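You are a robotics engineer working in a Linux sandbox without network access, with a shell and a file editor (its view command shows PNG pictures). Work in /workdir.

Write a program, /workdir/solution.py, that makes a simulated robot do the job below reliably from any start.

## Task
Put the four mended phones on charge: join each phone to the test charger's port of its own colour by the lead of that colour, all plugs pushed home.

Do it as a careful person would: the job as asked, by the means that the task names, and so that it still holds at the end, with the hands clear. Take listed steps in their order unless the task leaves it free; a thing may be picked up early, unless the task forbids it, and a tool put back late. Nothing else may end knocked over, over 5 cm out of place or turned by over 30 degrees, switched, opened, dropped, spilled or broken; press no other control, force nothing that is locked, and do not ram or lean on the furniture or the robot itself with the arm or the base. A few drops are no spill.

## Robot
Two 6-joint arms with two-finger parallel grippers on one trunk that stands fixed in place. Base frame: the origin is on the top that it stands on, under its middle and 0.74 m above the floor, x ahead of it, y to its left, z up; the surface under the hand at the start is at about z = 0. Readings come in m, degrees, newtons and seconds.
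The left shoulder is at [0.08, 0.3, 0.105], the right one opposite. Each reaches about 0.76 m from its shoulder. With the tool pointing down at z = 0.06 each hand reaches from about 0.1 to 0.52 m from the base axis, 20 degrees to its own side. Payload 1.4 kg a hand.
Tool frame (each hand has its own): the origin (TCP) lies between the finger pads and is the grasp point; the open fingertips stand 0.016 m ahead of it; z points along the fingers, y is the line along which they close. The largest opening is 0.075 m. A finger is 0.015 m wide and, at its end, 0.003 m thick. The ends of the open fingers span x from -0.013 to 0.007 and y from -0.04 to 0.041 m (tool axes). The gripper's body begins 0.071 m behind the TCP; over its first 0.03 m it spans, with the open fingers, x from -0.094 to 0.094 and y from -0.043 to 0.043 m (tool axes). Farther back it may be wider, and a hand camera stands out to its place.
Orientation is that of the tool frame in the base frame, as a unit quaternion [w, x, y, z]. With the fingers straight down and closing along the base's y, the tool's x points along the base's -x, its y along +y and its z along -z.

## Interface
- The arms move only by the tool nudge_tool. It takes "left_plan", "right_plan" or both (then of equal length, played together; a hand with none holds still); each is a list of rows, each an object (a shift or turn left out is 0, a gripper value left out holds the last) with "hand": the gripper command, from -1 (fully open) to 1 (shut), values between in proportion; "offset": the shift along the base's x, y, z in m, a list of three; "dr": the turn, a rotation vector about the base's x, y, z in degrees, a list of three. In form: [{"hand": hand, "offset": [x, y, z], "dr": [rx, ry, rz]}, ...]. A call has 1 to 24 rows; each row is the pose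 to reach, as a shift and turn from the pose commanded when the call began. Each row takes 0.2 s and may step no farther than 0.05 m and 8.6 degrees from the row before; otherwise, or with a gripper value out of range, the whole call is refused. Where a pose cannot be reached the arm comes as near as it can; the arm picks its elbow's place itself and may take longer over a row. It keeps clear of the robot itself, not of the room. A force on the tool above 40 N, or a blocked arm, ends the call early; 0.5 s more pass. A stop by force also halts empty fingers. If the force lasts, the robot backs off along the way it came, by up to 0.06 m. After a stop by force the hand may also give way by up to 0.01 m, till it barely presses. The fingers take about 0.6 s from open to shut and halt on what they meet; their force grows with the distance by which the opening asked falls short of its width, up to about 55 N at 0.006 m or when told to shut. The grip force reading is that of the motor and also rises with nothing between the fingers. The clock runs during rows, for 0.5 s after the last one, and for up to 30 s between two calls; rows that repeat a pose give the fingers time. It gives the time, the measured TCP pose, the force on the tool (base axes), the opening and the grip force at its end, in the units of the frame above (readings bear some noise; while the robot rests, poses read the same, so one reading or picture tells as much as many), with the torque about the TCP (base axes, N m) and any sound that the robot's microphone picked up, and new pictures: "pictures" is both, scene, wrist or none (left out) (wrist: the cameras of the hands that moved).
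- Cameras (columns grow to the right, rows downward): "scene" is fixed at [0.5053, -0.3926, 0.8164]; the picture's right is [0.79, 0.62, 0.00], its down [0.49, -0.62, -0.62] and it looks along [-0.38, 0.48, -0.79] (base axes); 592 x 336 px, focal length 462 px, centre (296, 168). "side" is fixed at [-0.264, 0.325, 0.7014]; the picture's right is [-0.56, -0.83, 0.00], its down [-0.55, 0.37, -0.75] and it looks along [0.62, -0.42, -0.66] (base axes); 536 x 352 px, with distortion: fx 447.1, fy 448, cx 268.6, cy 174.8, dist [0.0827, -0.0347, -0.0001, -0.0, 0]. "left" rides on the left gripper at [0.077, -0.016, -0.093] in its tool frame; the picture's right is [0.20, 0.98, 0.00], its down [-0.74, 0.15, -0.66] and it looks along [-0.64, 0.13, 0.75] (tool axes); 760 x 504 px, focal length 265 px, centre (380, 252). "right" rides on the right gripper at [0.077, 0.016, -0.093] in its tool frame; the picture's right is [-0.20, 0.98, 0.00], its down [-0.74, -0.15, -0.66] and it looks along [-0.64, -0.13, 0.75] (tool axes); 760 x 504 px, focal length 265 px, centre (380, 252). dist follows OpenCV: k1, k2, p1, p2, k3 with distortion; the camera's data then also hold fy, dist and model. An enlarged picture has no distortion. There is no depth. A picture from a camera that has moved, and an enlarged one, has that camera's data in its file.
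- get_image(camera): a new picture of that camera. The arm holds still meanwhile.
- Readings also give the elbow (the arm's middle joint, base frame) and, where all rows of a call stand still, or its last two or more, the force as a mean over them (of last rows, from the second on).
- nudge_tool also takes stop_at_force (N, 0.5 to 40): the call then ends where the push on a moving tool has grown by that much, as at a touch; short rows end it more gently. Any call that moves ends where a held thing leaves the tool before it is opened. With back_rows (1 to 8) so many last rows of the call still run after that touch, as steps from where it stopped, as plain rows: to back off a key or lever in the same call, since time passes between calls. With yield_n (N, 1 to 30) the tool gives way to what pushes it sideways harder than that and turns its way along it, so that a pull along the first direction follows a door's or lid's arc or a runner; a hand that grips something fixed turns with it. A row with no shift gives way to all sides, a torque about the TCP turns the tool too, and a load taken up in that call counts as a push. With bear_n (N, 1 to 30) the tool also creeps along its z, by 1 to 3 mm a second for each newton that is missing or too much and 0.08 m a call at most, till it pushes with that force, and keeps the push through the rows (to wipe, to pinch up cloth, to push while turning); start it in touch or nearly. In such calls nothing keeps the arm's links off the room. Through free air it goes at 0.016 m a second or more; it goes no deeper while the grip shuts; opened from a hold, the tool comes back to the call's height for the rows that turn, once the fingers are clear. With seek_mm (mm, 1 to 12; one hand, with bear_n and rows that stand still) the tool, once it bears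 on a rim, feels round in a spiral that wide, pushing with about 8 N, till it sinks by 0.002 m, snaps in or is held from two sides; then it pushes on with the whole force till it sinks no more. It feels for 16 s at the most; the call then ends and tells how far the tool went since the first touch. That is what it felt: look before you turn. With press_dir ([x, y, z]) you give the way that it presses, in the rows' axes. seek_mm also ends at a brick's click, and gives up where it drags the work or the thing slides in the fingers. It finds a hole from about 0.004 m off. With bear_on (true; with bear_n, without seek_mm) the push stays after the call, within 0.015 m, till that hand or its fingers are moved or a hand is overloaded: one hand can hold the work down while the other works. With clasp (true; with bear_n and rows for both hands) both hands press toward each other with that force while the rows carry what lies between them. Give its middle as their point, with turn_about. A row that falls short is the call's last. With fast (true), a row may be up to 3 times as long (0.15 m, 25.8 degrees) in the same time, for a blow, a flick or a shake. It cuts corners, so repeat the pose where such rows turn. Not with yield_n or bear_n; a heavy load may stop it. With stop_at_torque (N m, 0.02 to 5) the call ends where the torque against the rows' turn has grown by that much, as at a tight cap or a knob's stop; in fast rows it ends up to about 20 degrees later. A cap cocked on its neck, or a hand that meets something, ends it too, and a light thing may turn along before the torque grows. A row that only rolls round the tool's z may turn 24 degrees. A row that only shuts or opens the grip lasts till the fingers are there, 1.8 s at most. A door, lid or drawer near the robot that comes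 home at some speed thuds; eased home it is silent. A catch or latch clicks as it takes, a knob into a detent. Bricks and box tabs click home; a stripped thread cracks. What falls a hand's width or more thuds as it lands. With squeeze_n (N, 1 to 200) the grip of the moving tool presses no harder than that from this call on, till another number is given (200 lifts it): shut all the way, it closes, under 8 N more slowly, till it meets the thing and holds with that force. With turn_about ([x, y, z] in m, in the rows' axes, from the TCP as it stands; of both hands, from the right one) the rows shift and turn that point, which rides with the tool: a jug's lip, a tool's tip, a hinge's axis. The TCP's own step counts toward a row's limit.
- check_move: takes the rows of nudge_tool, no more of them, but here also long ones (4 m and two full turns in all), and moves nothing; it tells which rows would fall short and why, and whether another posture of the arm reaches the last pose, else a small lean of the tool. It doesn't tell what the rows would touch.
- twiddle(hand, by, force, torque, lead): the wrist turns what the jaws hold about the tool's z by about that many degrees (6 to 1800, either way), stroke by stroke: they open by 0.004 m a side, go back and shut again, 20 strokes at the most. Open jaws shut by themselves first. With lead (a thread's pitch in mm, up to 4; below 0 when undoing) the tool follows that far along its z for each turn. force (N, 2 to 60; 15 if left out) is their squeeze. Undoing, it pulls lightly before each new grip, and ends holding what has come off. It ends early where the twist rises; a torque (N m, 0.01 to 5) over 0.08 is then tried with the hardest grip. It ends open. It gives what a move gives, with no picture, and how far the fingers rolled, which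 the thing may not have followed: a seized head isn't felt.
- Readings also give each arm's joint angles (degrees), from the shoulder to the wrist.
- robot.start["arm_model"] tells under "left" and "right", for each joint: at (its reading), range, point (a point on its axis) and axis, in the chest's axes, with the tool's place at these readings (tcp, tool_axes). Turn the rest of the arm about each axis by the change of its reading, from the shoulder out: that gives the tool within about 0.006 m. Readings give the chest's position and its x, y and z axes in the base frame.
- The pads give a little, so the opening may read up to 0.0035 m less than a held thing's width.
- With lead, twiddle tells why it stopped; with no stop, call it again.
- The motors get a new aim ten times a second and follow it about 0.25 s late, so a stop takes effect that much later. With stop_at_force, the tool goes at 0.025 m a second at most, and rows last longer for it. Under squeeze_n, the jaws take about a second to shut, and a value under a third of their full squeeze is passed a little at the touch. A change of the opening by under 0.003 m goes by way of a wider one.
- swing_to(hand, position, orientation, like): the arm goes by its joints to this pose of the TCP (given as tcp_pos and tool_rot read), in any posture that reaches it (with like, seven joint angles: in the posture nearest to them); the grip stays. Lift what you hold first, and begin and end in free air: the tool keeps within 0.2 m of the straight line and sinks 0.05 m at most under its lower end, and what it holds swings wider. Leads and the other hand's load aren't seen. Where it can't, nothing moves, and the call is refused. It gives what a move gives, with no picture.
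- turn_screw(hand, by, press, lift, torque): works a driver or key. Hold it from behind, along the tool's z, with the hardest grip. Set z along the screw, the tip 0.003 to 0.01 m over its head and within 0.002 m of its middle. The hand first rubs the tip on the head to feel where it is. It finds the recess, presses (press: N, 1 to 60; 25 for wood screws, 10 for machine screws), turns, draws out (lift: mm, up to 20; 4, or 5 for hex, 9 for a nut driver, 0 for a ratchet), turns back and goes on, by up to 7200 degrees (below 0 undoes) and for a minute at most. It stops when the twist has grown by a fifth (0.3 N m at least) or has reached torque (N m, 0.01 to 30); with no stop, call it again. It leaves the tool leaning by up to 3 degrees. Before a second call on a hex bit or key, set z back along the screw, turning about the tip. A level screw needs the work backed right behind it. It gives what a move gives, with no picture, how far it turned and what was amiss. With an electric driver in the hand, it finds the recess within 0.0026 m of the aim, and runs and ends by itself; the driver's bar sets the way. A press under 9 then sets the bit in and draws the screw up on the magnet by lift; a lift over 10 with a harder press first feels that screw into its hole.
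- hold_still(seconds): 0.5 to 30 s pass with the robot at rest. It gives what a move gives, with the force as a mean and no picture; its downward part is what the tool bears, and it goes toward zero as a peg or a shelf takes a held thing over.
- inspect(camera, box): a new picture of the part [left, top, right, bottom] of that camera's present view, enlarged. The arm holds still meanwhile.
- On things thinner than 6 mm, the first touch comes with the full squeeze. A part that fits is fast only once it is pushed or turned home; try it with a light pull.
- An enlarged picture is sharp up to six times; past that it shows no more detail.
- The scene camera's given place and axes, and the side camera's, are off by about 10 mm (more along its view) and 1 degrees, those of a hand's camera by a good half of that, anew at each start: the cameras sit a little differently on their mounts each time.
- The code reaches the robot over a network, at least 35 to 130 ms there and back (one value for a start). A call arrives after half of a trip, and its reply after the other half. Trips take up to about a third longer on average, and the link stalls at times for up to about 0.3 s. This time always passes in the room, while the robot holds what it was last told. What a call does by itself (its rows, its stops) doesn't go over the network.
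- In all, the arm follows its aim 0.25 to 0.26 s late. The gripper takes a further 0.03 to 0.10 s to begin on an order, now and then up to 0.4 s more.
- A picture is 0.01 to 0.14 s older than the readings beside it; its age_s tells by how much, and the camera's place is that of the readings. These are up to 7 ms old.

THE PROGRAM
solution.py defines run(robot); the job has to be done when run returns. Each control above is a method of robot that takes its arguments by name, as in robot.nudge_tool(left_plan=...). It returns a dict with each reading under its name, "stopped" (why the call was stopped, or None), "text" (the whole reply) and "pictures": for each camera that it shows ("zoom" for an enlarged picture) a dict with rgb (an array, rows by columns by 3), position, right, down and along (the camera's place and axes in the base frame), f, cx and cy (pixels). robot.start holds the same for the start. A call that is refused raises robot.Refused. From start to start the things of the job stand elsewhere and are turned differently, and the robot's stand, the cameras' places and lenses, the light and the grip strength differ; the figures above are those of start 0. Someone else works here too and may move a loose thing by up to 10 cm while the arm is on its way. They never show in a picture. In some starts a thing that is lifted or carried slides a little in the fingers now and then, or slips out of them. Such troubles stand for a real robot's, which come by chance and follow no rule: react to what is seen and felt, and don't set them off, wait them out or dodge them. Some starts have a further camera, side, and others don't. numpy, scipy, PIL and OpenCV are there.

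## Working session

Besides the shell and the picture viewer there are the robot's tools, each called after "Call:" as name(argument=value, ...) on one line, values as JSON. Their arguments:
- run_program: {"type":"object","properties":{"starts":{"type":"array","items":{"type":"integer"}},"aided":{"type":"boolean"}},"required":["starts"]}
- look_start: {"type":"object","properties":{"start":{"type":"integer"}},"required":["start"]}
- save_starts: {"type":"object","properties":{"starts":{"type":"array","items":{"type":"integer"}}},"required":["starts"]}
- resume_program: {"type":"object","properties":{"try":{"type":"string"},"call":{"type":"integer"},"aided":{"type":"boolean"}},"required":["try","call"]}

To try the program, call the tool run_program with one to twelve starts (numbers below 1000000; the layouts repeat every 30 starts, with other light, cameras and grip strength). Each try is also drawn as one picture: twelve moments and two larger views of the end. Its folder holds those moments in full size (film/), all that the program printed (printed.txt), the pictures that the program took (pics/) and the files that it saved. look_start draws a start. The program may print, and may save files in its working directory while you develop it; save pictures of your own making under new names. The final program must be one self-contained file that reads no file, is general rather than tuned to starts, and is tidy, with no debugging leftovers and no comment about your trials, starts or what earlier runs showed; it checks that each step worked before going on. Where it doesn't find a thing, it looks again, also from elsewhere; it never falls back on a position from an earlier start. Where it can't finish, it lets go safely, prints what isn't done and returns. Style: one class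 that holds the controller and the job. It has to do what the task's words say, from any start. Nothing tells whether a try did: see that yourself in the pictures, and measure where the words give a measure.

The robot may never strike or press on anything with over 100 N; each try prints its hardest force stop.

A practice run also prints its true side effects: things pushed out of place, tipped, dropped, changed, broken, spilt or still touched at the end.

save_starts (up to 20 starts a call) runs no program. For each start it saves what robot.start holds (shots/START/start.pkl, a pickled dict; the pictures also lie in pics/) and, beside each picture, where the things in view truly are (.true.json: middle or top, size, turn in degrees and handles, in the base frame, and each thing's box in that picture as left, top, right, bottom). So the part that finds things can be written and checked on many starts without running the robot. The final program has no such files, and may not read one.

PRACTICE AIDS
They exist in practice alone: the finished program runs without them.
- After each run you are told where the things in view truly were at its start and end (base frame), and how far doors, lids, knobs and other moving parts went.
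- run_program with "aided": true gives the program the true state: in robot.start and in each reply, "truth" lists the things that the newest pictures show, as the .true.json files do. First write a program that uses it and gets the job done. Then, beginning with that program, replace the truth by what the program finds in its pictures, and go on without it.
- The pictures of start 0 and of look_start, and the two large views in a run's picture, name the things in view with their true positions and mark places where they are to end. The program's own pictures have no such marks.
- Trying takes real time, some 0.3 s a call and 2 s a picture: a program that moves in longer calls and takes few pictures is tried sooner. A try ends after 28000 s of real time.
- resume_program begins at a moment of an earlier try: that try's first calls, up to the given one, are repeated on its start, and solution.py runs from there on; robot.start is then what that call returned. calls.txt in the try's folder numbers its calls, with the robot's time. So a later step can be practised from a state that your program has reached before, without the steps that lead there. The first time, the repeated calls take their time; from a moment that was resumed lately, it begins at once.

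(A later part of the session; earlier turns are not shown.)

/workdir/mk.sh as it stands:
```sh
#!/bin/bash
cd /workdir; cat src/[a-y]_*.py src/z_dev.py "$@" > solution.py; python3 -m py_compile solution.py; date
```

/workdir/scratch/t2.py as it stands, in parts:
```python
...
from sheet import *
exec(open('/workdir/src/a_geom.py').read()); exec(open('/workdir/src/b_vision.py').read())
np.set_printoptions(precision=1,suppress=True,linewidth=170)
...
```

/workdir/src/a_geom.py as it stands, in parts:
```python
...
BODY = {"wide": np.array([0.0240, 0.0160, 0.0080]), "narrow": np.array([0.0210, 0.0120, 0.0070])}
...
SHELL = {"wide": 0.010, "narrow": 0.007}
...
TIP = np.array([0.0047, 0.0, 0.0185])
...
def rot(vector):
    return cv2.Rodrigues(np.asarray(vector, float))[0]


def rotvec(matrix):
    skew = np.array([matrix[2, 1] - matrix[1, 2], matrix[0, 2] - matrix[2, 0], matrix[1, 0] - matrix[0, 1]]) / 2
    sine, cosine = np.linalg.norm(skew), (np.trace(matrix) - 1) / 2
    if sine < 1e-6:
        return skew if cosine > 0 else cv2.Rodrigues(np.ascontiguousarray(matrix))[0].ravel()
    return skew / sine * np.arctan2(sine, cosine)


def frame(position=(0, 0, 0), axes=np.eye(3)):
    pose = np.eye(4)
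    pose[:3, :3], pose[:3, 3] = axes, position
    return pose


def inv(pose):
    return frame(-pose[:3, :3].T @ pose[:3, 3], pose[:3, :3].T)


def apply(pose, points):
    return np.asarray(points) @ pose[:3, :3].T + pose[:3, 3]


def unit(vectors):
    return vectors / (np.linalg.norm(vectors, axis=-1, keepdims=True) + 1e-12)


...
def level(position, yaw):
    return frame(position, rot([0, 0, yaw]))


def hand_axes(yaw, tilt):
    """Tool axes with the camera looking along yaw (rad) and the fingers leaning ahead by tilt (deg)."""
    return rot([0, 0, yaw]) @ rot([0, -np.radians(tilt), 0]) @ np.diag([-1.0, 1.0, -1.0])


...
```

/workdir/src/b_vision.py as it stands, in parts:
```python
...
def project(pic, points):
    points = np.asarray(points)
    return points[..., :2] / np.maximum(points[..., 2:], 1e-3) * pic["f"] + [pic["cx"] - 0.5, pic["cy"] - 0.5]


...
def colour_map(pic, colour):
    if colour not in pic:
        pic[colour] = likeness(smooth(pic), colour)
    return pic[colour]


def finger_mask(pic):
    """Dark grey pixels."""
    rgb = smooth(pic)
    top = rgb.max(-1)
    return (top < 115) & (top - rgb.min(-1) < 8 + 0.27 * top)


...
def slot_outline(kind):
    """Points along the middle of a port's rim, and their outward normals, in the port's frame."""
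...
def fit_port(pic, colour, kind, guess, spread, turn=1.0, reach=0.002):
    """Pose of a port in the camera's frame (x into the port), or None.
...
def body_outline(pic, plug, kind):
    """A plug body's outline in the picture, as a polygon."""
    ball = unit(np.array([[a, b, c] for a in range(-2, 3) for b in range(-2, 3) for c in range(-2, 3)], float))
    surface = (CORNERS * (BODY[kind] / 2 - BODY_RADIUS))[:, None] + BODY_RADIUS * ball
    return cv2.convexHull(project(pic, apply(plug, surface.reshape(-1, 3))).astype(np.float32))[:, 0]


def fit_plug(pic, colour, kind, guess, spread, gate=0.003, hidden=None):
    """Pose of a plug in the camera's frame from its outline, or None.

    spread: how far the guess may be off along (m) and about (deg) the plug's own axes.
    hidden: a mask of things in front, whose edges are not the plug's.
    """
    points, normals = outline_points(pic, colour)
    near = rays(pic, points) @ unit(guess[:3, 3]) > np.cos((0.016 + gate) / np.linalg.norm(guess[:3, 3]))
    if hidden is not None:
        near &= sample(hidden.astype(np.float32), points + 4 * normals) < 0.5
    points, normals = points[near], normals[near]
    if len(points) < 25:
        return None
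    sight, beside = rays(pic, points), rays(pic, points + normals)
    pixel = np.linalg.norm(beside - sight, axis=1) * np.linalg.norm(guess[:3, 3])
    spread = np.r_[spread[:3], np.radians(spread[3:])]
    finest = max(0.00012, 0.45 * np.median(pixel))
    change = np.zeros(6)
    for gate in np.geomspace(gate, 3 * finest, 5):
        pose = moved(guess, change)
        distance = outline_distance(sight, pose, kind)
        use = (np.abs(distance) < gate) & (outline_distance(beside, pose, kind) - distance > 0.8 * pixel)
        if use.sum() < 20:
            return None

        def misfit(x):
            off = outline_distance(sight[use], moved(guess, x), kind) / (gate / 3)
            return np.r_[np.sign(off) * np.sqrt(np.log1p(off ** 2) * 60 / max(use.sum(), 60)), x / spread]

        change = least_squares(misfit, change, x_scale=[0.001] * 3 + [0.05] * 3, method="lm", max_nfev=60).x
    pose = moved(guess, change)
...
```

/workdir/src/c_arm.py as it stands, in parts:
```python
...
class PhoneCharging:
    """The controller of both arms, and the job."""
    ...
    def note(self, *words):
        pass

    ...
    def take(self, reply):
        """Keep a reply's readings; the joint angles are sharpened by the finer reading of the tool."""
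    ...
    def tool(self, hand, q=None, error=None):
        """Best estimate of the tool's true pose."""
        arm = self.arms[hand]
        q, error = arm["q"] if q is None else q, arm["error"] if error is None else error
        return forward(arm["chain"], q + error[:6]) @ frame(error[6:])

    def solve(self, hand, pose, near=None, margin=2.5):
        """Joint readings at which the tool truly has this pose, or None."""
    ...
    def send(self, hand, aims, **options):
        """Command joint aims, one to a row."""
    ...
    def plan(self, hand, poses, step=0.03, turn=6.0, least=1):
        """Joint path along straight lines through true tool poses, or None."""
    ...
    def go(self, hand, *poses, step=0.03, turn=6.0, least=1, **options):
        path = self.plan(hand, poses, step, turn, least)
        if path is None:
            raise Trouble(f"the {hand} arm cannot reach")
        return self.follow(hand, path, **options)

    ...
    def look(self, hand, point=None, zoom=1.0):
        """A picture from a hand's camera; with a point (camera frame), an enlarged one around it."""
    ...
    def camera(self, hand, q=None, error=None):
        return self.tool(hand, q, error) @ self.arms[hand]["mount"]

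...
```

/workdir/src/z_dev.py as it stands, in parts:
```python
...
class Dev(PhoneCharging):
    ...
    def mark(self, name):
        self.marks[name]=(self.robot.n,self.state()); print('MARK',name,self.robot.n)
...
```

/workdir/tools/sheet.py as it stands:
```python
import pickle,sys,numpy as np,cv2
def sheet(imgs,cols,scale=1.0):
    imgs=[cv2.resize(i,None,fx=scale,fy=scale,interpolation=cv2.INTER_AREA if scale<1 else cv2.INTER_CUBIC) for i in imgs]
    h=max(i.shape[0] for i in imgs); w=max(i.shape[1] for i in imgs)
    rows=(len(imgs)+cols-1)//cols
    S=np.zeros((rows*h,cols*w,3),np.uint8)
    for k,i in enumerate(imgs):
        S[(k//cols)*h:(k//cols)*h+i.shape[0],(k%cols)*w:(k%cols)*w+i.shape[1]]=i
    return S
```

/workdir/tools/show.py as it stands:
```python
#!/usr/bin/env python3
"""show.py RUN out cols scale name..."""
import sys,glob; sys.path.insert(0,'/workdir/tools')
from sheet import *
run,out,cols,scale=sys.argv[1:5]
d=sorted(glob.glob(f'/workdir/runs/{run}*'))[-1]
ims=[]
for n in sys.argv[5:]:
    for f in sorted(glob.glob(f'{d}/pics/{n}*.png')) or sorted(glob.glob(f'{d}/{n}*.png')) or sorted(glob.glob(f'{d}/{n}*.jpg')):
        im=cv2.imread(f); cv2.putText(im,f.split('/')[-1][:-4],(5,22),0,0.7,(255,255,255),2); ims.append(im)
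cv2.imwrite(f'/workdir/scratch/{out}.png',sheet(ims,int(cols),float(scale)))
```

View /workdir/scratch/a.png

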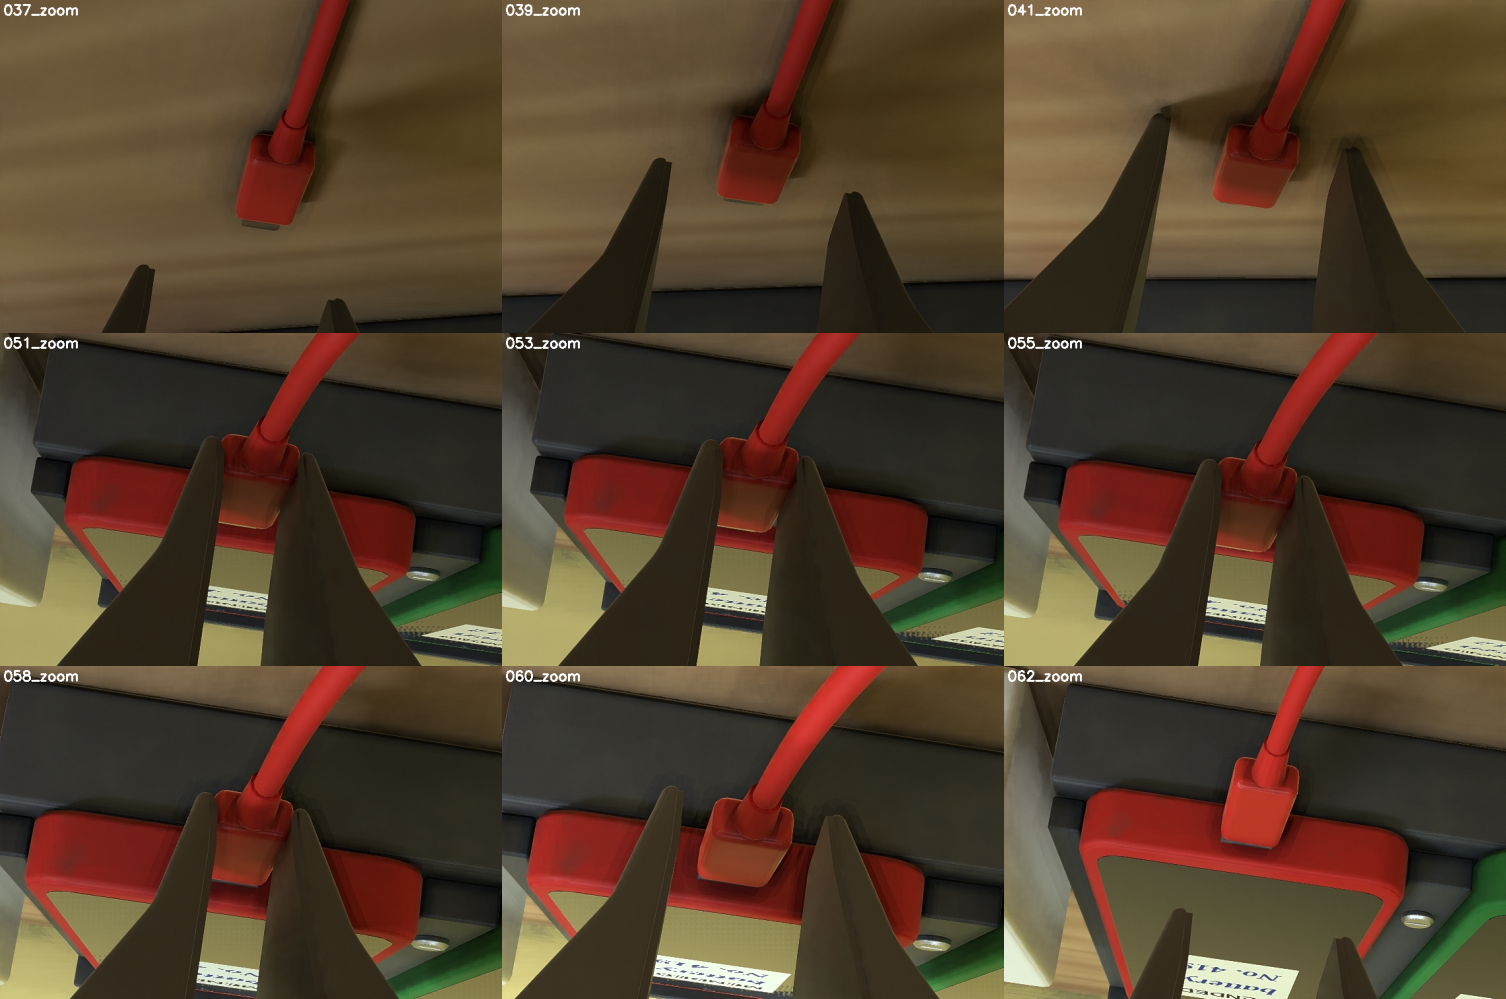

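View /workdir/runs/010_start0/film.png

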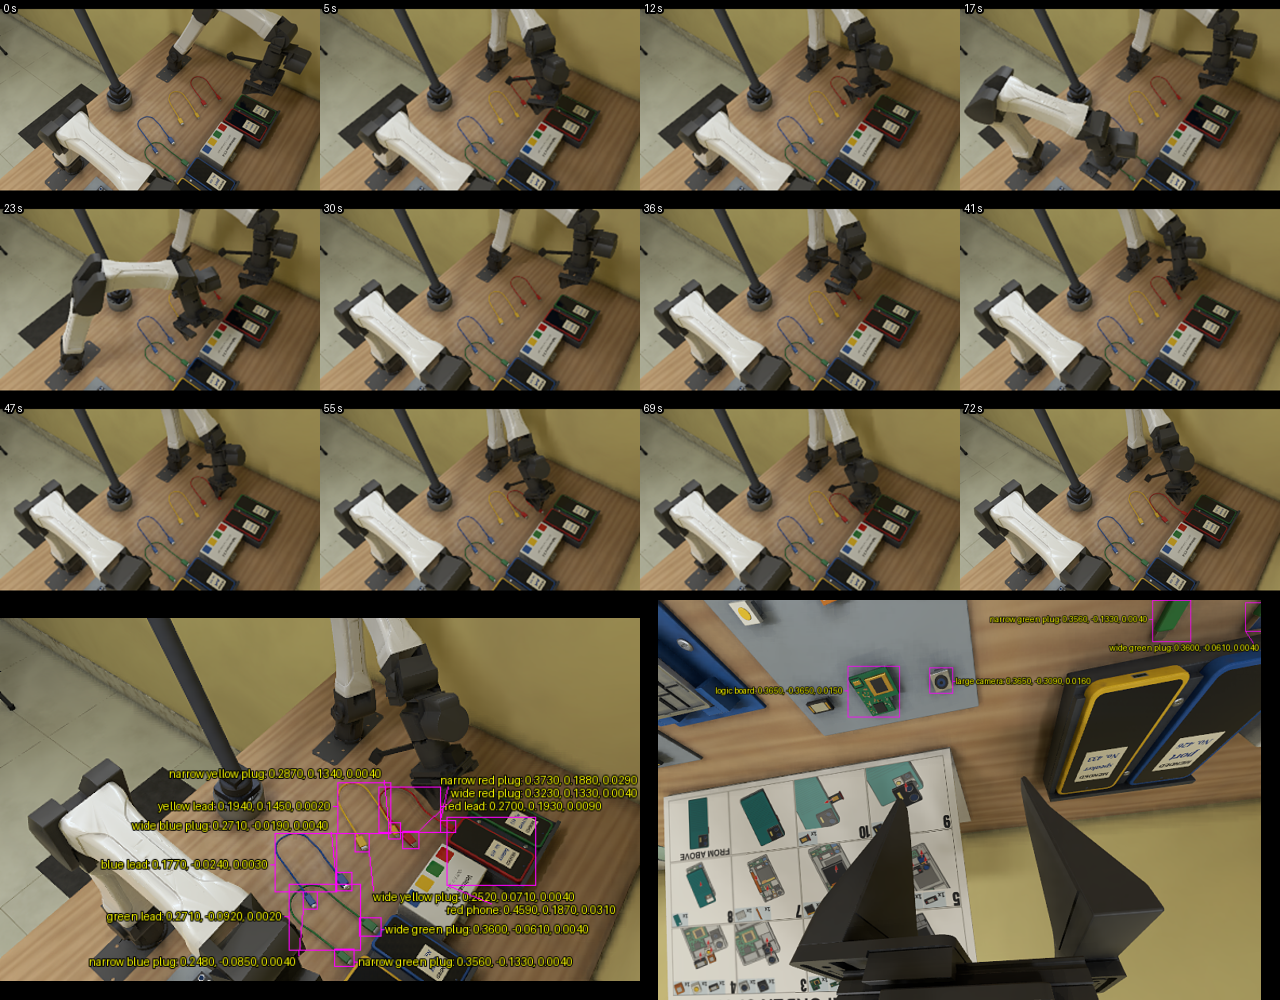

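```bash
cd /workdir && cat > tools/dev.py <<'EOF'
import sys,pickle,time,json,glob; sys.path.insert(0,'/workdir/tools')
from sheet import *
for _f in sorted(glob.glob('/workdir/src/[a-y]_*.py')): exec(open(_f).read())
np.set_printoptions(precision=2,suppress=True,linewidth=170)
def fmt(T): return f"{T[:3,3]*1e3} {np.degrees(rotvec(T[:3,:3]))}"
def load(run):
    d=sorted(glob.glob(f'/workdir/runs/{run}*'))[-1]
    D=pickle.load(open(d+'/dev.pkl','rb'))
    files=[f for f in sorted(glob.glob(d+'/pics/*.png')) if not f.split('/')[-1].startswith('000')]
    files=files[len(files)-len(D['pics']):]
    for p,f in zip(D['pics'],files): p['file']=f
    D['dir']=d
    return D
def get(D,n):
    p=dict([p for p in D['pics'] if p['n']==n][0]); p['rgb']=cv2.imread(p['file'])[...,::-1].copy(); return p
def bgr(p,gain=1.0): return np.clip(p['rgb'][...,::-1]*gain,0,255).astype(np.uint8).copy()
def poly(img,pts,col=(255,255,255),closed=True): cv2.polylines(img,[(np.asarray(pts)*16).astype(np.int32)],closed,col,1,cv2.LINE_AA,4)
def dots(img,pts,col=(0,255,255)):
    for u in pts: cv2.circle(img,tuple((u*16).astype(int)),16,col,-1,cv2.LINE_AA,4)
def crop(img,u,h=120):
    u=np.asarray(u).astype(int); P=cv2.copyMakeBorder(img,h,h,h,h,0); return P[u[1]:u[1]+2*h,u[0]:u[0]+2*h]
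def save(ims,cols=4,scale=1.0,name='a'): cv2.imwrite(f'/workdir/scratch/{name}.png',sheet(ims,cols,scale))
EOF
cat > scratch/t3.py <<'EOF'
exec(open('/workdir/tools/dev.py').read())
D=load('010'); out=[]
plug=level([0.32484,0.25902,0.0026],np.radians(-30))
for n in (30,32,34,36,38,40):
    p=get(D,n); 
    g=inv(p['pose'])@plug if n<=34 else last
    f=fit_plug(p,'red','narrow',g,np.array([.004,.004,.004,3,3,5]),hidden=finger_mask(p))
    if n==34: last=f['pose']
    print(n,round(f['share'],2),fmt(p['mount']@f['pose']),fmt(inv(g)@f['pose']))
    im=bgr(p,1.5); poly(im,body_outline(p,g,'narrow'),(255,0,255)); poly(im,body_outline(p,f['pose'],'narrow')); dots(im,f['pixels'])
    u=project(p,g[:3,3]); out.append(crop(im,u,140)); 
    out.append(crop(cv2.applyColorMap(np.clip(colour_map(p,'red')*200,0,255).astype(np.uint8),cv2.COLORMAP_JET),u,140))
save(out,4,1.3)
EOF
python3 scratch/t3.py
cat > scratch/reach.py <<'EOF'
exec(open('/workdir/tools/dev.py').read())
class R: pass
r=R(); r.start=pickle.load(open('/workdir/shots/0/start.pkl','rb')); job=PhoneCharging(r)
print(np.degrees(job.arms['left']['range']))
for tilt in (10,20,30):
  for yaw in (-40,0,40):
    print('tilt',tilt,'yaw',yaw)
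    for x in (0.18,0.21,0.24,0.27,0.3,0.36,0.43):
        row=''
        for y in np.arange(0.40,-0.31,-0.02):
            ok=True; q=None
            for z in (0.03,0.0):
                A=hand_axes(np.radians(yaw),tilt); T=frame(np.array([x,y,z])-A@TIP,A)
                path=job.plan('left',[frame([0.36,y*0.5+0.1,0.08],hand_axes(0,20)),T],step=0.05,turn=15)
                ok=ok and path is not None
            row+='#' if ok else '.'
        print(f'  {x:.2f}',row)
EOF
python3 scratch/reach.py
```

```text
30 0.8 [10.7   5.28 46.99] [  -2.45 -151.07   -1.36] [-0.1  -0.66  1.21] [-1.41 -1.07 -0.31]
32 0.88 [ 2.66  0.28 26.72] [  -0.89 -151.04   -1.56] [ 0.01  0.   -0.01] [-1.29 -0.4   0.07]
34 0.88 [-2.22  0.91 18.07] [  -0.13 -150.91   -0.76] [ 0.42 -0.53  0.04] [-1.29 -0.26 -0.02]
36 0.41 [-2.65  1.95 19.27] [ -16.61 -150.7    11.94] [ 0.97  1.04 -0.83] [ 5.98 -0.99 14.03]
38 0.12 [-4.24  1.91 22.09] [  -8.64 -149.92    1.33] [ 3.72  1.03 -2.53] [-0.09  0.76  6.46]
40 0.26 [-7.4   2.52 25.09] [  -9.31 -151.82    0.88] [ 7.94  1.65 -3.6 ] [-0.53 -1.18  6.79]
[[-148.  173.]
 [ -88.  118.]
 [   2.  175.]
 [ -88.   88.]
 [   2.  178.]
 [-118.  118.]]
tilt 10 yaw -40
  0.18 ##############################......
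  0.21 #############################.......
  0.24 #############################.......
  0.27 ############################........
  0.30 ###########################.........
  0.36 #########################...........
  0.43 ######################..............
tilt 10 yaw 0
  0.18 #############################.......
  0.21 #############################.......
  0.24 #############################.......
  0.27 ############################........
  0.30 ###########################.........
  0.36 #########################...........
  0.43 ######################..............
tilt 10 yaw 40
  0.18 #############################.......
  0.21 ############################........
  0.24 ############################........
  0.27 ###########################.........
  0.30 ###########################.........
  0.36 #########################...........
  0.43 ######################..............
tilt 20 yaw -40
  0.18 ################################....
  0.21 ###############################.....
  0.24 ###############################.....
  0.27 ##############################......
  0.30 ##############################......
  0.36 ############################........
  0.43 #########################...........
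tilt 20 yaw 0
  0.18 ##############################......
  0.21 ##############################......
  0.24 ##############################......
  0.27 #############################.......
  0.30 #############################.......
  0.36 ###########################.........
  0.43 #########################...........
tilt 20 yaw 40
  0.18 #########################...........
  0.21 ###########################.........
  0.24 ##########################..........
  0.27 ##########################..........
  0.30 ##########################..........
  0.36 ########################............
  0.43 ######################..............
tilt 30 yaw -40
  0.18 ##################################..
  0.21 #################################...
  0.24 #################################...
  0.27 #################################...
  0.30 ################################....
  0.36 ###############################.....
  0.43 #############################.......
tilt 30 yaw 0
  0.18 ###############################.....
  0.21 ##############################......
  0.24 ##############################......
  0.27 ##############################......
  0.30 ##############################......
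  0.36 ############################........
  0.43 ###########################.........
tilt 30 yaw 40
  0.18 ##################..................
  0.21 #######################.............
  0.24 #########################...........
  0.27 #########################...........
  0.30 #########################...........
  0.36 ########################............
  0.43 ######################..............
```

View /workdir/scratch/a.png

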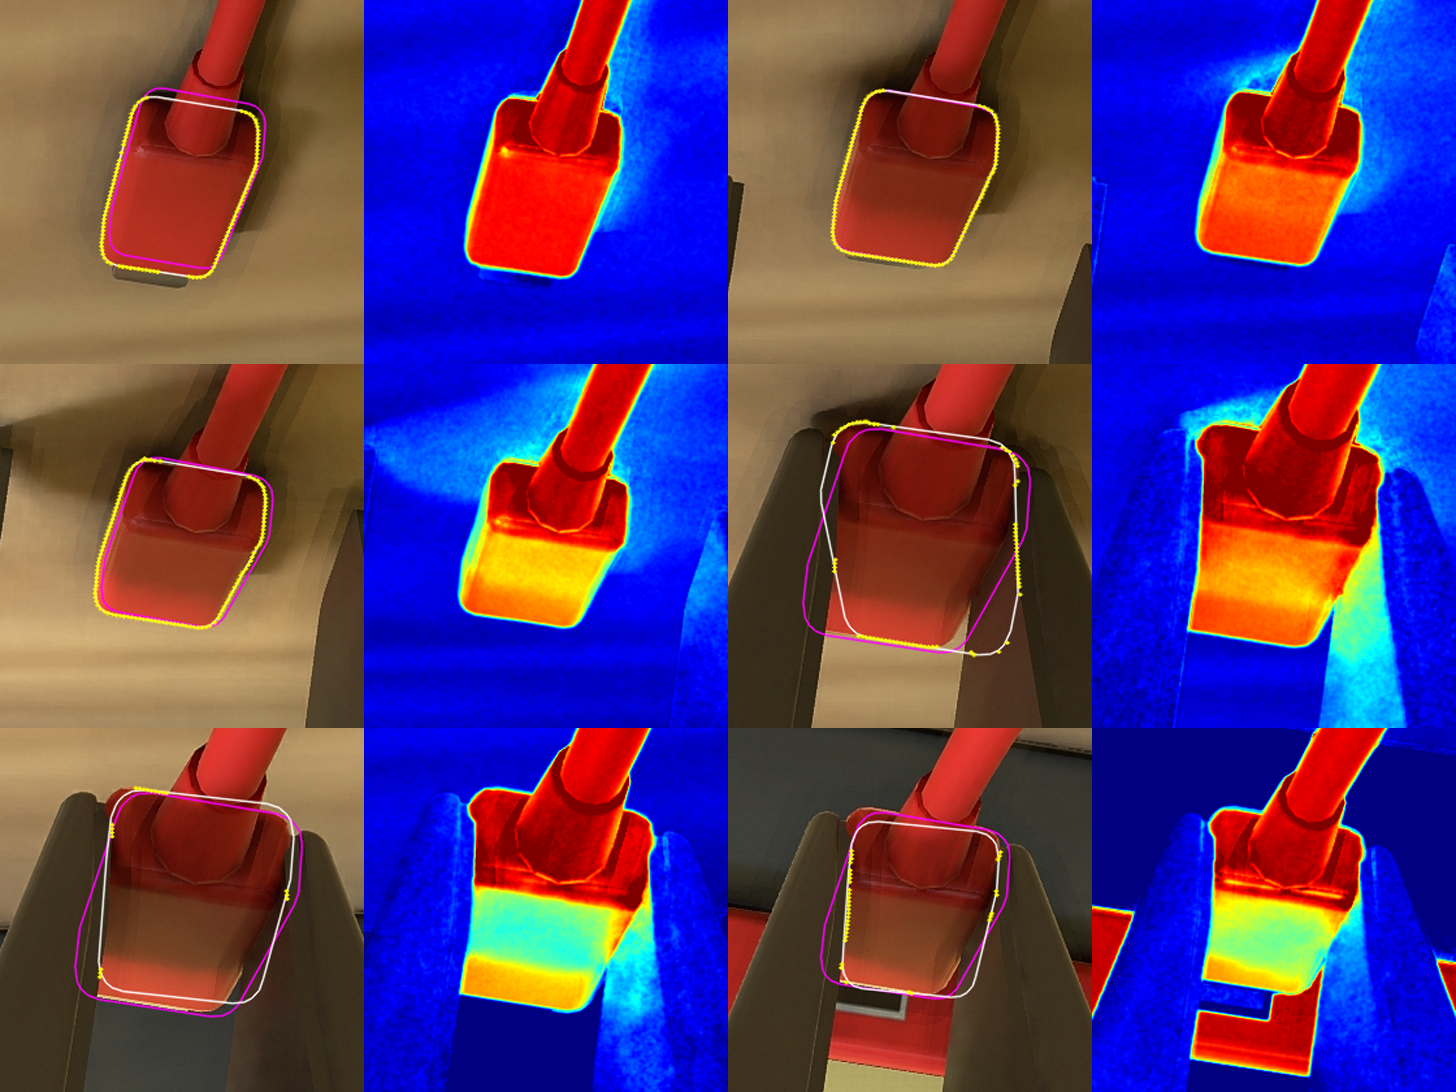

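```bash
cd /workdir && python3 - <<'EOF'
s=open('src/b_vision.py').read()
s=s.replace('''def fit_plug(pic, colour, kind, guess, spread, gate=0.003, hidden=None):''','''def fit_plug(pic, colour, kind, guess, spread, gate=0.003, hidden=None, ends_only=False):''')
s=s.replace('''    hidden: a mask of things in front, whose edges are not the plug's.
''','''    hidden: a mask of things in front, whose edges are not the plug's.
    ends_only: go by its front and rear edge alone, as the fingers cover its sides.
''')
s=s.replace('''    points, normals = points[near], normals[near]
    if len(points) < 25:''','''    if ends_only:
        across = unit(np.diff(project(pic, apply(guess, [[0, 0, 0], [0, 0.001, 0]])), axis=0)[0])
        near &= np.abs(normals @ across) < 0.3
    points, normals = points[near], normals[near]
    if len(points) < 20:''')
s=s.replace("if use.sum() < 20:","if use.sum() < 14:")
open('src/b_vision.py','w').write(s)
EOF
cat > scratch/t3.py <<'EOF'
exec(open('/workdir/tools/dev.py').read())
D=load('010'); out=[]
plug=level([0.32484,0.25902,0.0026],np.radians(-30))
for n in (34,36,38,40,46,48):
    p=get(D,n); 
    if n==34:
        f=fit_plug(p,'red','narrow',inv(p['pose'])@plug,np.array([.004,.004,.004,3,3,5]),hidden=finger_mask(p))
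        T=p['mount']@f['pose']; T[1,3]=0; T[:3,:3]=rot([0,rotvec(T[:3,:3])[1],0]); g=inv(p['mount'])@T; continue
    f=fit_plug(p,'red','narrow',g,np.array([.0015,.0001,.0015,.1,4,.1]),gate=0.002,ends_only=True)
    if not f: print(n,None); continue
    print(n,round(f['share'],2),fmt(p['mount']@f['pose']),fmt(inv(g)@f['pose']))
    im=bgr(p,1.5); poly(im,body_outline(p,g,'narrow'),(255,0,255)); poly(im,body_outline(p,f['pose'],'narrow')); dots(im,f['pixels'])
    u=project(p,g[:3,3]); out.append(crop(im,u,140)); 
save(out,5,1.1)
EOF
python3 scratch/t3.py
cat > scratch/e3.py <<'EOF'
RESUME=('010_start0','down')
def experiment(job):
    hand='left'; colour='red'; kind='narrow'; arm=job.arms[hand]
    plug=level([0.32484,0.25902,0.0026],np.radians(-30))
    T=frame([-0.00222,0,0.01807],rot([0,np.radians(-150.9),0])); held=inv(arm['mount'])@T
    job.send(hand,[arm['aim']]*4,grip=1)
    job.go(hand,frame([0,0,0.03])@job.tool(hand),step=0.01)
    nose=BODY[kind][0]/2+SHELL[kind]
    port=job.ports[colour,kind]
    def tool_for(off): return port@frame(np.array(off)-[nose,0,0])@inv(held)@inv(arm['mount'])
    def at(): return fmt(inv(port)@job.camera(hand)@held@frame([nose,0,0]))
    job.go(hand,tool_for([-0.04,0.024,0.01]),tool_for([-0.028,0.018,0]),step=0.008)
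    pic=job.look(hand,(held[:3,3]+apply(inv(job.camera(hand)),port[:3,3]))/2,5)
    g=fit_port(pic,colour,kind,inv(pic['pose'])@port,0.004,turn=1.0,reach=0.004)
    job.note('port',g['share'],fmt(inv(port)@pic['pose']@g['pose'])); port=frame((pic['pose']@g['pose'])[:3,3],port[:3,:3])
    job.port=port; job.held=held; job.mark('view')
    for dy,dz in ((0,0),(0,0),(3,0),(-3,0),(0,3),(0,-3),(0,6),(0,0)):
        off=np.array([0,dy,dz])*1e-3
        job.go(hand,tool_for(off+[-0.014,0,0]),tool_for(off+[-0.002,0,0]),step=0.002)
        job.note('TRY',dy,dz,'at',at(),np.degrees(arm['aim']-arm['q']))
        job.look(hand,held[:3,3],6)
        r=job.take(job.robot.nudge_tool(left_plan=[{}]*4,bear_n=15,seek_mm=5,press_dir=[1,0,0])); arm['aim']=arm['q'].copy()
        job.note(r['stopped'],[l for l in r['text'].split('\n') if 'heard' in l or 'went' in l],r['left_mean force'],at())
        job.look(hand,held[:3,3],6); print('   truth',job.robot.truth.get('narrow red plug'))
        for k in range(3):
            r=job.send(hand,[arm['aim']+(job.solve(hand,frame([-0.01,0,0])@job.tool(hand))-arm['q'])*s for s in (0.5,1,1.5,2,2,2)])
            job.note(' pull',at(),r['left_ft_force'],[l for l in r['text'].split('\n') if 'heard' in l])
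            if (inv(port)@job.camera(hand)@held)[0,3]+nose<-0.003: break
        job.go(hand,tool_for([-0.02,0,0]),step=0.003)
EOF
./mk.sh scratch/e3.py
```

```text
36 0.21 [-2.1  -0.   18.34] [  -0.   -150.74   -0.01] [ 0.03 -0.   -0.29] [-0.01  0.18  0.  ]
38 0.26 [-1.91  0.   17.92] [  -0.01 -150.41   -0.02] [-0.34  0.   -0.01] [-0.02  0.5   0.  ]
40 0.21 [-1.82  0.   17.86] [  -0.01 -150.82   -0.01] [-0.44  0.   -0.01] [-0.01  0.1   0.  ]
46 0.24 [-1.9   0.01 16.87] [  -0.02 -156.07   -0.  ] [-0.86  0.01  0.89] [-0.01 -5.16  0.01]
48 0.23 [-1.94  0.   18.  ] [  -0.01 -150.97   -0.01] [-0.28  0.   -0.08] [-0.01 -0.06  0.  ]
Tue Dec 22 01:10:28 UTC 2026
```

Call:
resume_program(try="010_start0", call=34, aided=true)

```text
start 0: the program ran to its end; ended at 210 s after 43 calls; force stops 0; side effects: ch lead red c is still touched; picture: runs/011_start0/film.png
truly, at the start (base frame, m): green lead middle [0.271, -0.092, 0.002]; wide green plug middle [0.36, -0.061, 0.004], turned -93.0 degrees; narrow green plug middle [0.356, -0.133, 0.004], turned -93.0 degrees; red lead middle [0.219, 0.275, 0.002]; wide red plug middle [0.277, 0.201, 0.004], turned -119.0 degrees; narrow red plug middle [0.312, 0.264, 0.004], turned -119.0 degrees; blue lead middle [0.177, -0.024, 0.003]; wide blue plug middle [0.271, -0.019, 0.004], turned -110.0 degrees; narrow blue plug middle [0.248, -0.085, 0.004], turned -109.0 degrees; yellow lead middle [0.194, 0.145, 0.002]; wide yellow plug middle [0.252, 0.071, 0.004], turned -120.0 degrees; narrow yellow plug middle [0.287, 0.134, 0.004], turned -120.0 degrees; green phone middle [0.459, 0.275, 0.031], turned -90.0 degrees; large camera middle [0.365, -0.309, 0.016], turned -86.0 degrees; logic board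 middle [0.365, -0.365, 0.015], turned -86.0 degrees; red phone middle [0.459, 0.187, 0.031], turned -90.0 degrees
truly, at the end (base frame, m): green lead middle [0.271, -0.092, 0.002]; wide green plug middle [0.36, -0.061, 0.004], turned -93.0 degrees; narrow green plug middle [0.356, -0.133, 0.004], turned -93.0 degrees; red lead middle [0.272, 0.186, 0.01]; wide red plug middle [0.33, 0.128, 0.004], turned -110.0 degrees; narrow red plug middle [0.37, 0.183, 0.034], turned -87.0 degrees; blue lead middle [0.177, -0.024, 0.003]; wide blue plug middle [0.271, -0.019, 0.004], turned -110.0 degrees; narrow blue plug middle [0.248, -0.085, 0.004], turned -109.0 degrees; yellow lead middle [0.194, 0.145, 0.002]; wide yellow plug middle [0.252, 0.071, 0.004], turned -120.0 degrees; narrow yellow plug middle [0.287, 0.134, 0.004], turned -119.0 degrees; red phone middle [0.456, 0.197, 0.039], turned -79.0 degrees; large camera middle [0.365, -0.309, 0.016], turned -86.0 degrees; green phone middle [0.459, 0.275, 0.031], turned -90.0 degrees; logic board middle [0.365, -0.365, 0.015], turned -86.0 degrees
.07  0.32] [-0.34 -0.81 -1.32  2.   -1.56 -0.74]
[178|67] None ['the left tool went since the first touch: [0.0007, -0.0014, 0.0014]'] [-14.26, 6.9, 4.92] [ 5.44 -5.18 -2.19] [5.63 2.71 0.69]
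   truth {'name': 'narrow red plug', 'centre': [0.373, 0.186, 0.03], 'size': [0.012, 0.007, 0.038], 'yaw': -89.0, 'tilt': 94, 'foot_top_z': [0.024, 0.035]}
[180|69]  pull [ 5.02 -5.15 -2.  ] [6.42 1.08 1.62] [1.7, 7.5, 2.5] []
[182|70]  pull [ 4.31 -5.07  0.33] [ 6.22 -2.74  2.88] [5.0, 8.3, -2.2] []
[184|71]  pull [-5.47 -9.39 10.64] [ 4.66 -5.48  3.4 ] [5.8, 6.2, -1.2] []
[191|73] TRY 0 -3 at [ 3.61 -8.09  2.8 ] [-0.99 -1.37  2.55] [-1.97  0.14  0.06 -0.24 -3.02 -4.69]
[208|75] None ['the left tool went since the first touch: [0.001, 0.0005, 0.0055]'] [-14.51, 9.02, 3.52] [ 3.65 -7.74  6.21] [-3.18  3.64  1.87]
   truth {'name': 'narrow red plug', 'centre': [0.37, 0.183, 0.038], 'size': [0.012, 0.007, 0.038], 'yaw': -87.0, 'tilt': 94, 'foot_top_z': [0.033, 0.043]}
[210|77] SEND stopped in row 6 (left hand): the arm was blocked; the commanded pose is now the measured one clock: 209.9
left_tcp_pos: [0.3629, 0.1859, 0.0405]
left_tool_rot: [0.222, 0.0, 0.975, -0.009]
left_ft_force: [0.9, -0.1, 0.4]
left_mean force: [-1.25, 5.2, 2.18]
left_ft_torque: [0.03, 0.01, 0.01]
left_grip_width: 0.0114
left_grip_force: 55.0
left_joint angles: [22.3, 1.5, 0.0, 123.6, 30.6, 98.4, 20.5]
left_elbow: [0.0868, 0.2908, 0.3702]
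right_tcp_pos: [0.3823, -0.3014, 0.131]
right_tool_rot: [0.087, 0.002, 0.996, -0.004]
right_ft_force: [-0.2, 0.2, -0.3]
right_mean force: [-0.33, 0.04, 0.44]
right_ft_torque: [0.02, -0.02, 0.01]
right_grip_width: 0.0753
right_grip_force: 0.1
right_joint angles: [0.0, 11.3, 0.0, 89.8, 68.8, 90.6, 0.3]
right_elbow: [0.1314, -0.2988, 0.3619]
left joints allow a turn about the tool's z of: [150.0, -100.0]
chest position: [-0.0001, -0.0, 0.1049]
chest axes: [[1.0, 0.0, 0.0], [0.0, 1.0, 0.0], [0.0, 0.0, 1.0]]
stops so far: 1
stopped in row 6 (left hand): the arm was blocked; the commanded pose is now the measured one
Traceback (most recent call last):
  File "solution.py", line 743, in run
    try: experiment(job)
         ~~~~~~~~~~^^^^^
  File "solution.py", line 771, in experiment
    r=job.send(hand,[arm['aim']+(job.solve(hand,frame([-0.01,0,0])@job.tool(hand))-arm['q'])*s for s in (0.5,1,1.5,2,2,2)])
  File "solution.py", line 540, in send
    raise Trouble(f"the {hand} arm did not get through its move")
<run_path>.Trouble: the left arm did not get through its move
```

```bash
cd /workdir && grep -v "^left_\|^right_\|^chest" runs/011_start0/printed.txt | cut -c1-260 | head -50; ls runs/011_start0/pics | grep png | tr '\n' ' '; python3 tools/show.py 011_start0 a 4 0.5 0[4-9]
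```

```text
[52|38] port 0.875 [ 5.09  0.33 -3.33] [-0.01 -0.31 -0.03]
MARK view 38
[58|39] TRY 0 0 at [-3.55 -0.34 -0.27] [-0.16  0.11 -0.24] [-0.43  1.15 -1.69 -0.78 -0.69 -1.  ]
[75|41] stopped in row 4 (left hand): it sank and bears again, or is held from two sides; the commanded pose is now the measured one ['the left tool went since the first touch: [0.006, 0.0017, 0.0048]'] [-12.82, 2.55, 4.91] [1.17 0.67 0.07] [ 1.52 12.37 -2.47]
   truth {'name': 'narrow red plug', 'centre': [0.371, 0.187, 0.035], 'size': [0.012, 0.007, 0.038], 'yaw': -93.0, 'tilt': 78, 'foot_top_z': [0.027, 0.042]}
[76|43]  pull [-7.2  -0.42  0.18] [ 1.02 11.2  -2.59] [6.7, -0.9, 1.3] []
[82|45] TRY 0 0 at [-3.27 -0.11  0.31] [ 0.13  0.08 -0.2 ] [-0.51  1.13 -1.54 -0.84 -0.85 -0.95]
[98|47] stopped in row 4 (left hand): it sank and bears again, or is held from two sides; the commanded pose is now the measured one ['the left tool went since the first touch: [0.0044, -0.0014, 0.0036]', 'heard: snap'] [-12.5, 3.58, 5.0] [ 2.07 -0.92 -0.34] [
   truth {'name': 'narrow red plug', 'centre': [0.372, 0.186, 0.034], 'size': [0.012, 0.007, 0.038], 'yaw': -91.0, 'tilt': 81, 'foot_top_z': [0.026, 0.041]}
[100|49]  pull [-8.69 -1.38 -0.09] [ 5.82  9.27 -1.06] [6.8, 0.3, 1.2] []
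[105|51] TRY 3 0 at [-3.6  -0.05  0.1 ] [-0.21  0.27 -0.59] [-0.81  1.01 -1.35 -0.94 -0.38 -1.01]
[122|53] stopped in row 4 (left hand): it sank and bears again, or is held from two sides; the commanded pose is now the measured one ['the left tool went since the first touch: [0.003, 0.0004, 0.0022]'] [-13.15, 1.8, 6.66] [ 4.59  0.36 -0.97] [ 1.53  7.23 -2.
   truth {'name': 'narrow red plug', 'centre': [0.373, 0.187, 0.032], 'size': [0.012, 0.007, 0.038], 'yaw': -92.0, 'tilt': 84, 'foot_top_z': [0.027, 0.038]}
[124|55]  pull [-5.5   0.02 -0.76] [ 1.12  6.44 -2.33] [7.5, -1.6, 1.3] []
[130|57] TRY -3 0 at [-4.17 -0.24  0.05] [ 0.53  0.48 -0.  ] [-0.46  1.15 -1.32 -1.49 -0.74 -0.75]
[148|59] None ['the left tool went since the first touch: [0.0024, -0.0014, 0.0034]'] [-12.67, 4.11, 5.23] [ 4.89 -1.27 -1.16] [ 6.36 10.63 -0.23]
   truth {'name': 'narrow red plug', 'centre': [0.373, 0.186, 0.033], 'size': [0.012, 0.007, 0.038], 'yaw': -91.0, 'tilt': 82, 'foot_top_z': [0.026, 0.04]}
[150|61]  pull [ 4.21 -2.94 -1.2 ] [ 5.63  9.01 -0.52] [-1.8, 1.8, 9.3] []
[152|62]  pull [ 3.89 -3.29 -0.83] [5.28 5.4  0.26] [1.1, 2.7, 5.3] []
[153|63]  pull [ 3.45 -2.99 -0.6 ] [5.02 1.63 1.15] [7.0, 3.3, -0.1] []
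[161|65] TRY 0 3 at [ 7.08 -2.43 -2.2 ] [ 0.07 -1.07  0.32] [-0.34 -0.81 -1.32  2.   -1.56 -0.74]
[178|67] None ['the left tool went since the first touch: [0.0007, -0.0014, 0.0014]'] [-14.26, 6.9, 4.92] [ 5.44 -5.18 -2.19] [5.63 2.71 0.69]
   truth {'name': 'narrow red plug', 'centre': [0.373, 0.186, 0.03], 'size': [0.012, 0.007, 0.038], 'yaw': -89.0, 'tilt': 94, 'foot_top_z': [0.024, 0.035]}
[180|69]  pull [ 5.02 -5.15 -2.  ] [6.42 1.08 1.62] [1.7, 7.5, 2.5] []
[182|70]  pull [ 4.31 -5.07  0.33] [ 6.22 -2.74  2.88] [5.0, 8.3, -2.2] []
[184|71]  pull [-5.47 -9.39 10.64] [ 4.66 -5.48  3.4 ] [5.8, 6.2, -1.2] []
[191|73] TRY 0 -3 at [ 3.61 -8.09  2.8 ] [-0.99 -1.37  2.55] [-1.97  0.14  0.06 -0.24 -3.02 -4.69]
[208|75] None ['the left tool went since the first touch: [0.001, 0.0005, 0.0055]'] [-14.51, 9.02, 3.52] [ 3.65 -7.74  6.21] [-3.18  3.64  1.87]
   truth {'name': 'narrow red plug', 'centre': [0.37, 0.183, 0.038], 'size': [0.012, 0.007, 0.038], 'yaw': -87.0, 'tilt': 94, 'foot_top_z': [0.033, 0.043]}
[210|77] SEND stopped in row 6 (left hand): the arm was blocked; the commanded pose is now the measured one clock: 209.9
left joints allow a turn about the tool's z of: [150.0, -100.0]
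stops so far: 1
stopped in row 6 (left hand): the arm was blocked; the commanded pose is now the measured one
Traceback (most recent call last):
  File "solution.py", line 743, in run
    try: experiment(job)
         ~~~~~~~~~~^^^^^
  File "solution.py", line 771, in experiment
    r=job.send(hand,[arm['aim']+(job.solve(hand,frame([-0.01,0,0])@job.tool(hand))-arm['q'])*s for s in (0.5,1,1.5,2,2,2)])
  File "solution.py", line 540, in send
    raise Trouble(f"the {hand} arm did not get through its move")
<run_path>.Trouble: the left arm did not get through its move
042_zoom.png 048_zoom.png 051_zoom.png 054_zoom.png 059_zoom.png 062_zoom.png 067_zoom.png 070_zoom.png 075_zoom.png 078_zoom.png 085_zoom.png 088_zoom.png 095_zoom.png 098_zoom.png 
```

View /workdir/scratch/a.png

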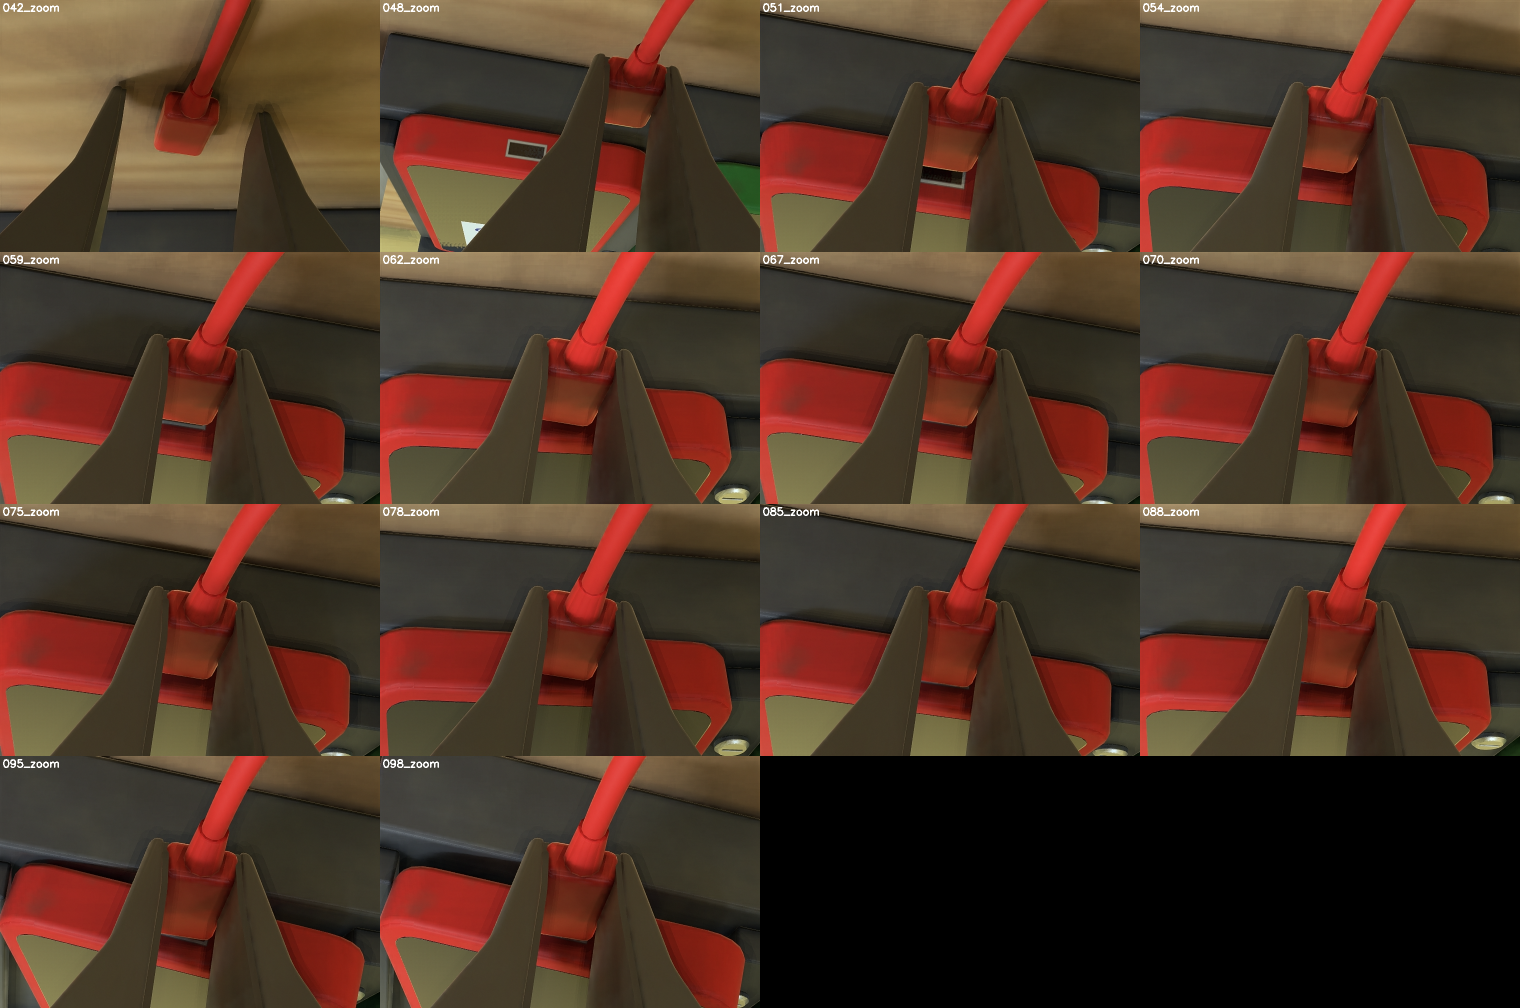

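```bash
cd /workdir && cat > scratch/t4.py <<'EOF'
exec(open('/workdir/tools/dev.py').read())
D=load('011'); out=[]; st=D['marks']['view'][1]; port=st['port']; held=st['held']; nose=0.0175
print([p['n'] for p in D['pics']])
for n in (38,40,46):
    p=get(D,n); g=inv(p['pose'])@port
    f=fit_port(p,'red','narrow',g,0.002,reach=0.003)
    h=fit_plug(p,'red','narrow',held,np.array([.0015,.0001,.0015,.1,4,.1]),gate=0.002,ends_only=True)
    im=bgr(p,1.3); dots(im,project(p,apply(g,slot_outline('narrow')[0])),(255,0,255))
    if f: print(n,f['share'],fmt(inv(g)@f['pose']),'nose',fmt(inv(f['pose'])@held@frame([nose,0,0]))); dots(im,f['pixels'])
    if h: print('  held',fmt(inv(held)@h['pose'])); poly(im,body_outline(p,h['pose'],'narrow'))
    out.append(crop(im,(project(p,g[:3,3])+project(p,held[:3,3]))/2,190))
save(out,3,1.3)
EOF
python3 scratch/t4.py; cat scratch/p5.py | head -40
```

```text
[38, 40, 42, 46, 48, 52, 54, 58, 60, 66, 68, 74, 76]
38 0.875 [ 0.31 -0.01 -0.11] [ 0.   -0.2  -0.02] nose [-34.15  19.65   1.6 ] [0.13 0.51 0.4 ]
  held [0.09 0.01 0.86] [-0.01  0.33  0.  ]
40 0.375 [0.47 1.09 1.44] [0.05 0.03 0.08] nose [-3.57 -1.13 -1.43] [-0.15  0.09 -0.3 ]
  held [-0.08  0.01  0.88] [-0.01 -0.04 -0.  ]
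  held [-0.26  0.02  1.07] [-0.01 -0.72 -0.  ]
def run(robot):
    p=P(robot); rng=np.random.default_rng(1); data={}
    for h,y in (('left',0.14),('right',-0.06)):
        K=Kin(robot.start,h)
        def meas():
            r=p.last; qr=np.radians(np.array(r[h+'_joint angles'])[K.IDX]); q=qr.copy(); pos,R=p.pose(h)
            for i in range(3):
                p1,R1,J=K.fk(q,True); W=np.r_[[1/0.00005]*3,[1/0.0007]*3]
                e=np.r_[pos-p1,cv2.Rodrigues(R.as_matrix()@R1.T)[0].ravel()]
                q+=np.linalg.lstsq(np.vstack([J*W[:,None],np.eye(6)/0.0007]),np.r_[e*W,(qr-q)/0.0007],rcond=None)[0]
            return q
        cmd=[K.q0.copy()]
        def send(qs):
            p0,R0=K.fk(cmd[0]); rows=[]
            for q in qs:
                p1,R1=K.fk(q); rows.append({'offset':list(p1-p0),'dr':list(np.degrees(cv2.Rodrigues(R1@R0.T)[0].ravel()))})
            r=p.rec(robot.nudge_tool(**{h+'_plan':rows})); cmd[0]=qs[-1]; return r
        qt=K.ik(np.array([0.34,y,0.085]),ori(0,30).as_matrix(),K.q0)
        send([K.q0+(qt-K.q0)*(i+1)/12 for i in range(12)])
        db=np.radians([.5,1.2,1.1,.7,.4,.5]); D=[]
        for k in range(70):
            q=meas(); size=np.radians(rng.choice([-.2,0,0.1,0.2,0.4,0.8,1.5],6))
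            sg=np.where(np.abs(q-qt)>np.radians(1.2),np.sign(qt-q),rng.choice([-1,1],6))
            qc=q+sg*(size+db); c0=cmd[0]
            r=send([qc]*(1 if k%2 else 3)); q1=meas()
            pic=None
            if k%4==0:
                pic=p.zoom(h,*p.proj(h,[0.435 if robot.start['scene_x']>0.5 else 0.385,y,0.031]),k=2.5)['pictures']['zoom'] if False else p.zoom(h,380,205,k=3)['pictures']['zoom']
            D.append(dict(q0=q,q1=q1,c0=c0,c1=qc,F=r[h+'_ft_force'],pic=pic,t=r['clock']))
        data[h]=D
        send([cmd[0]+(K.q0-cmd[0])*(i+1)/12 for i in range(12)])
    pickle.dump(data,open('fric.pkl','wb'))
```

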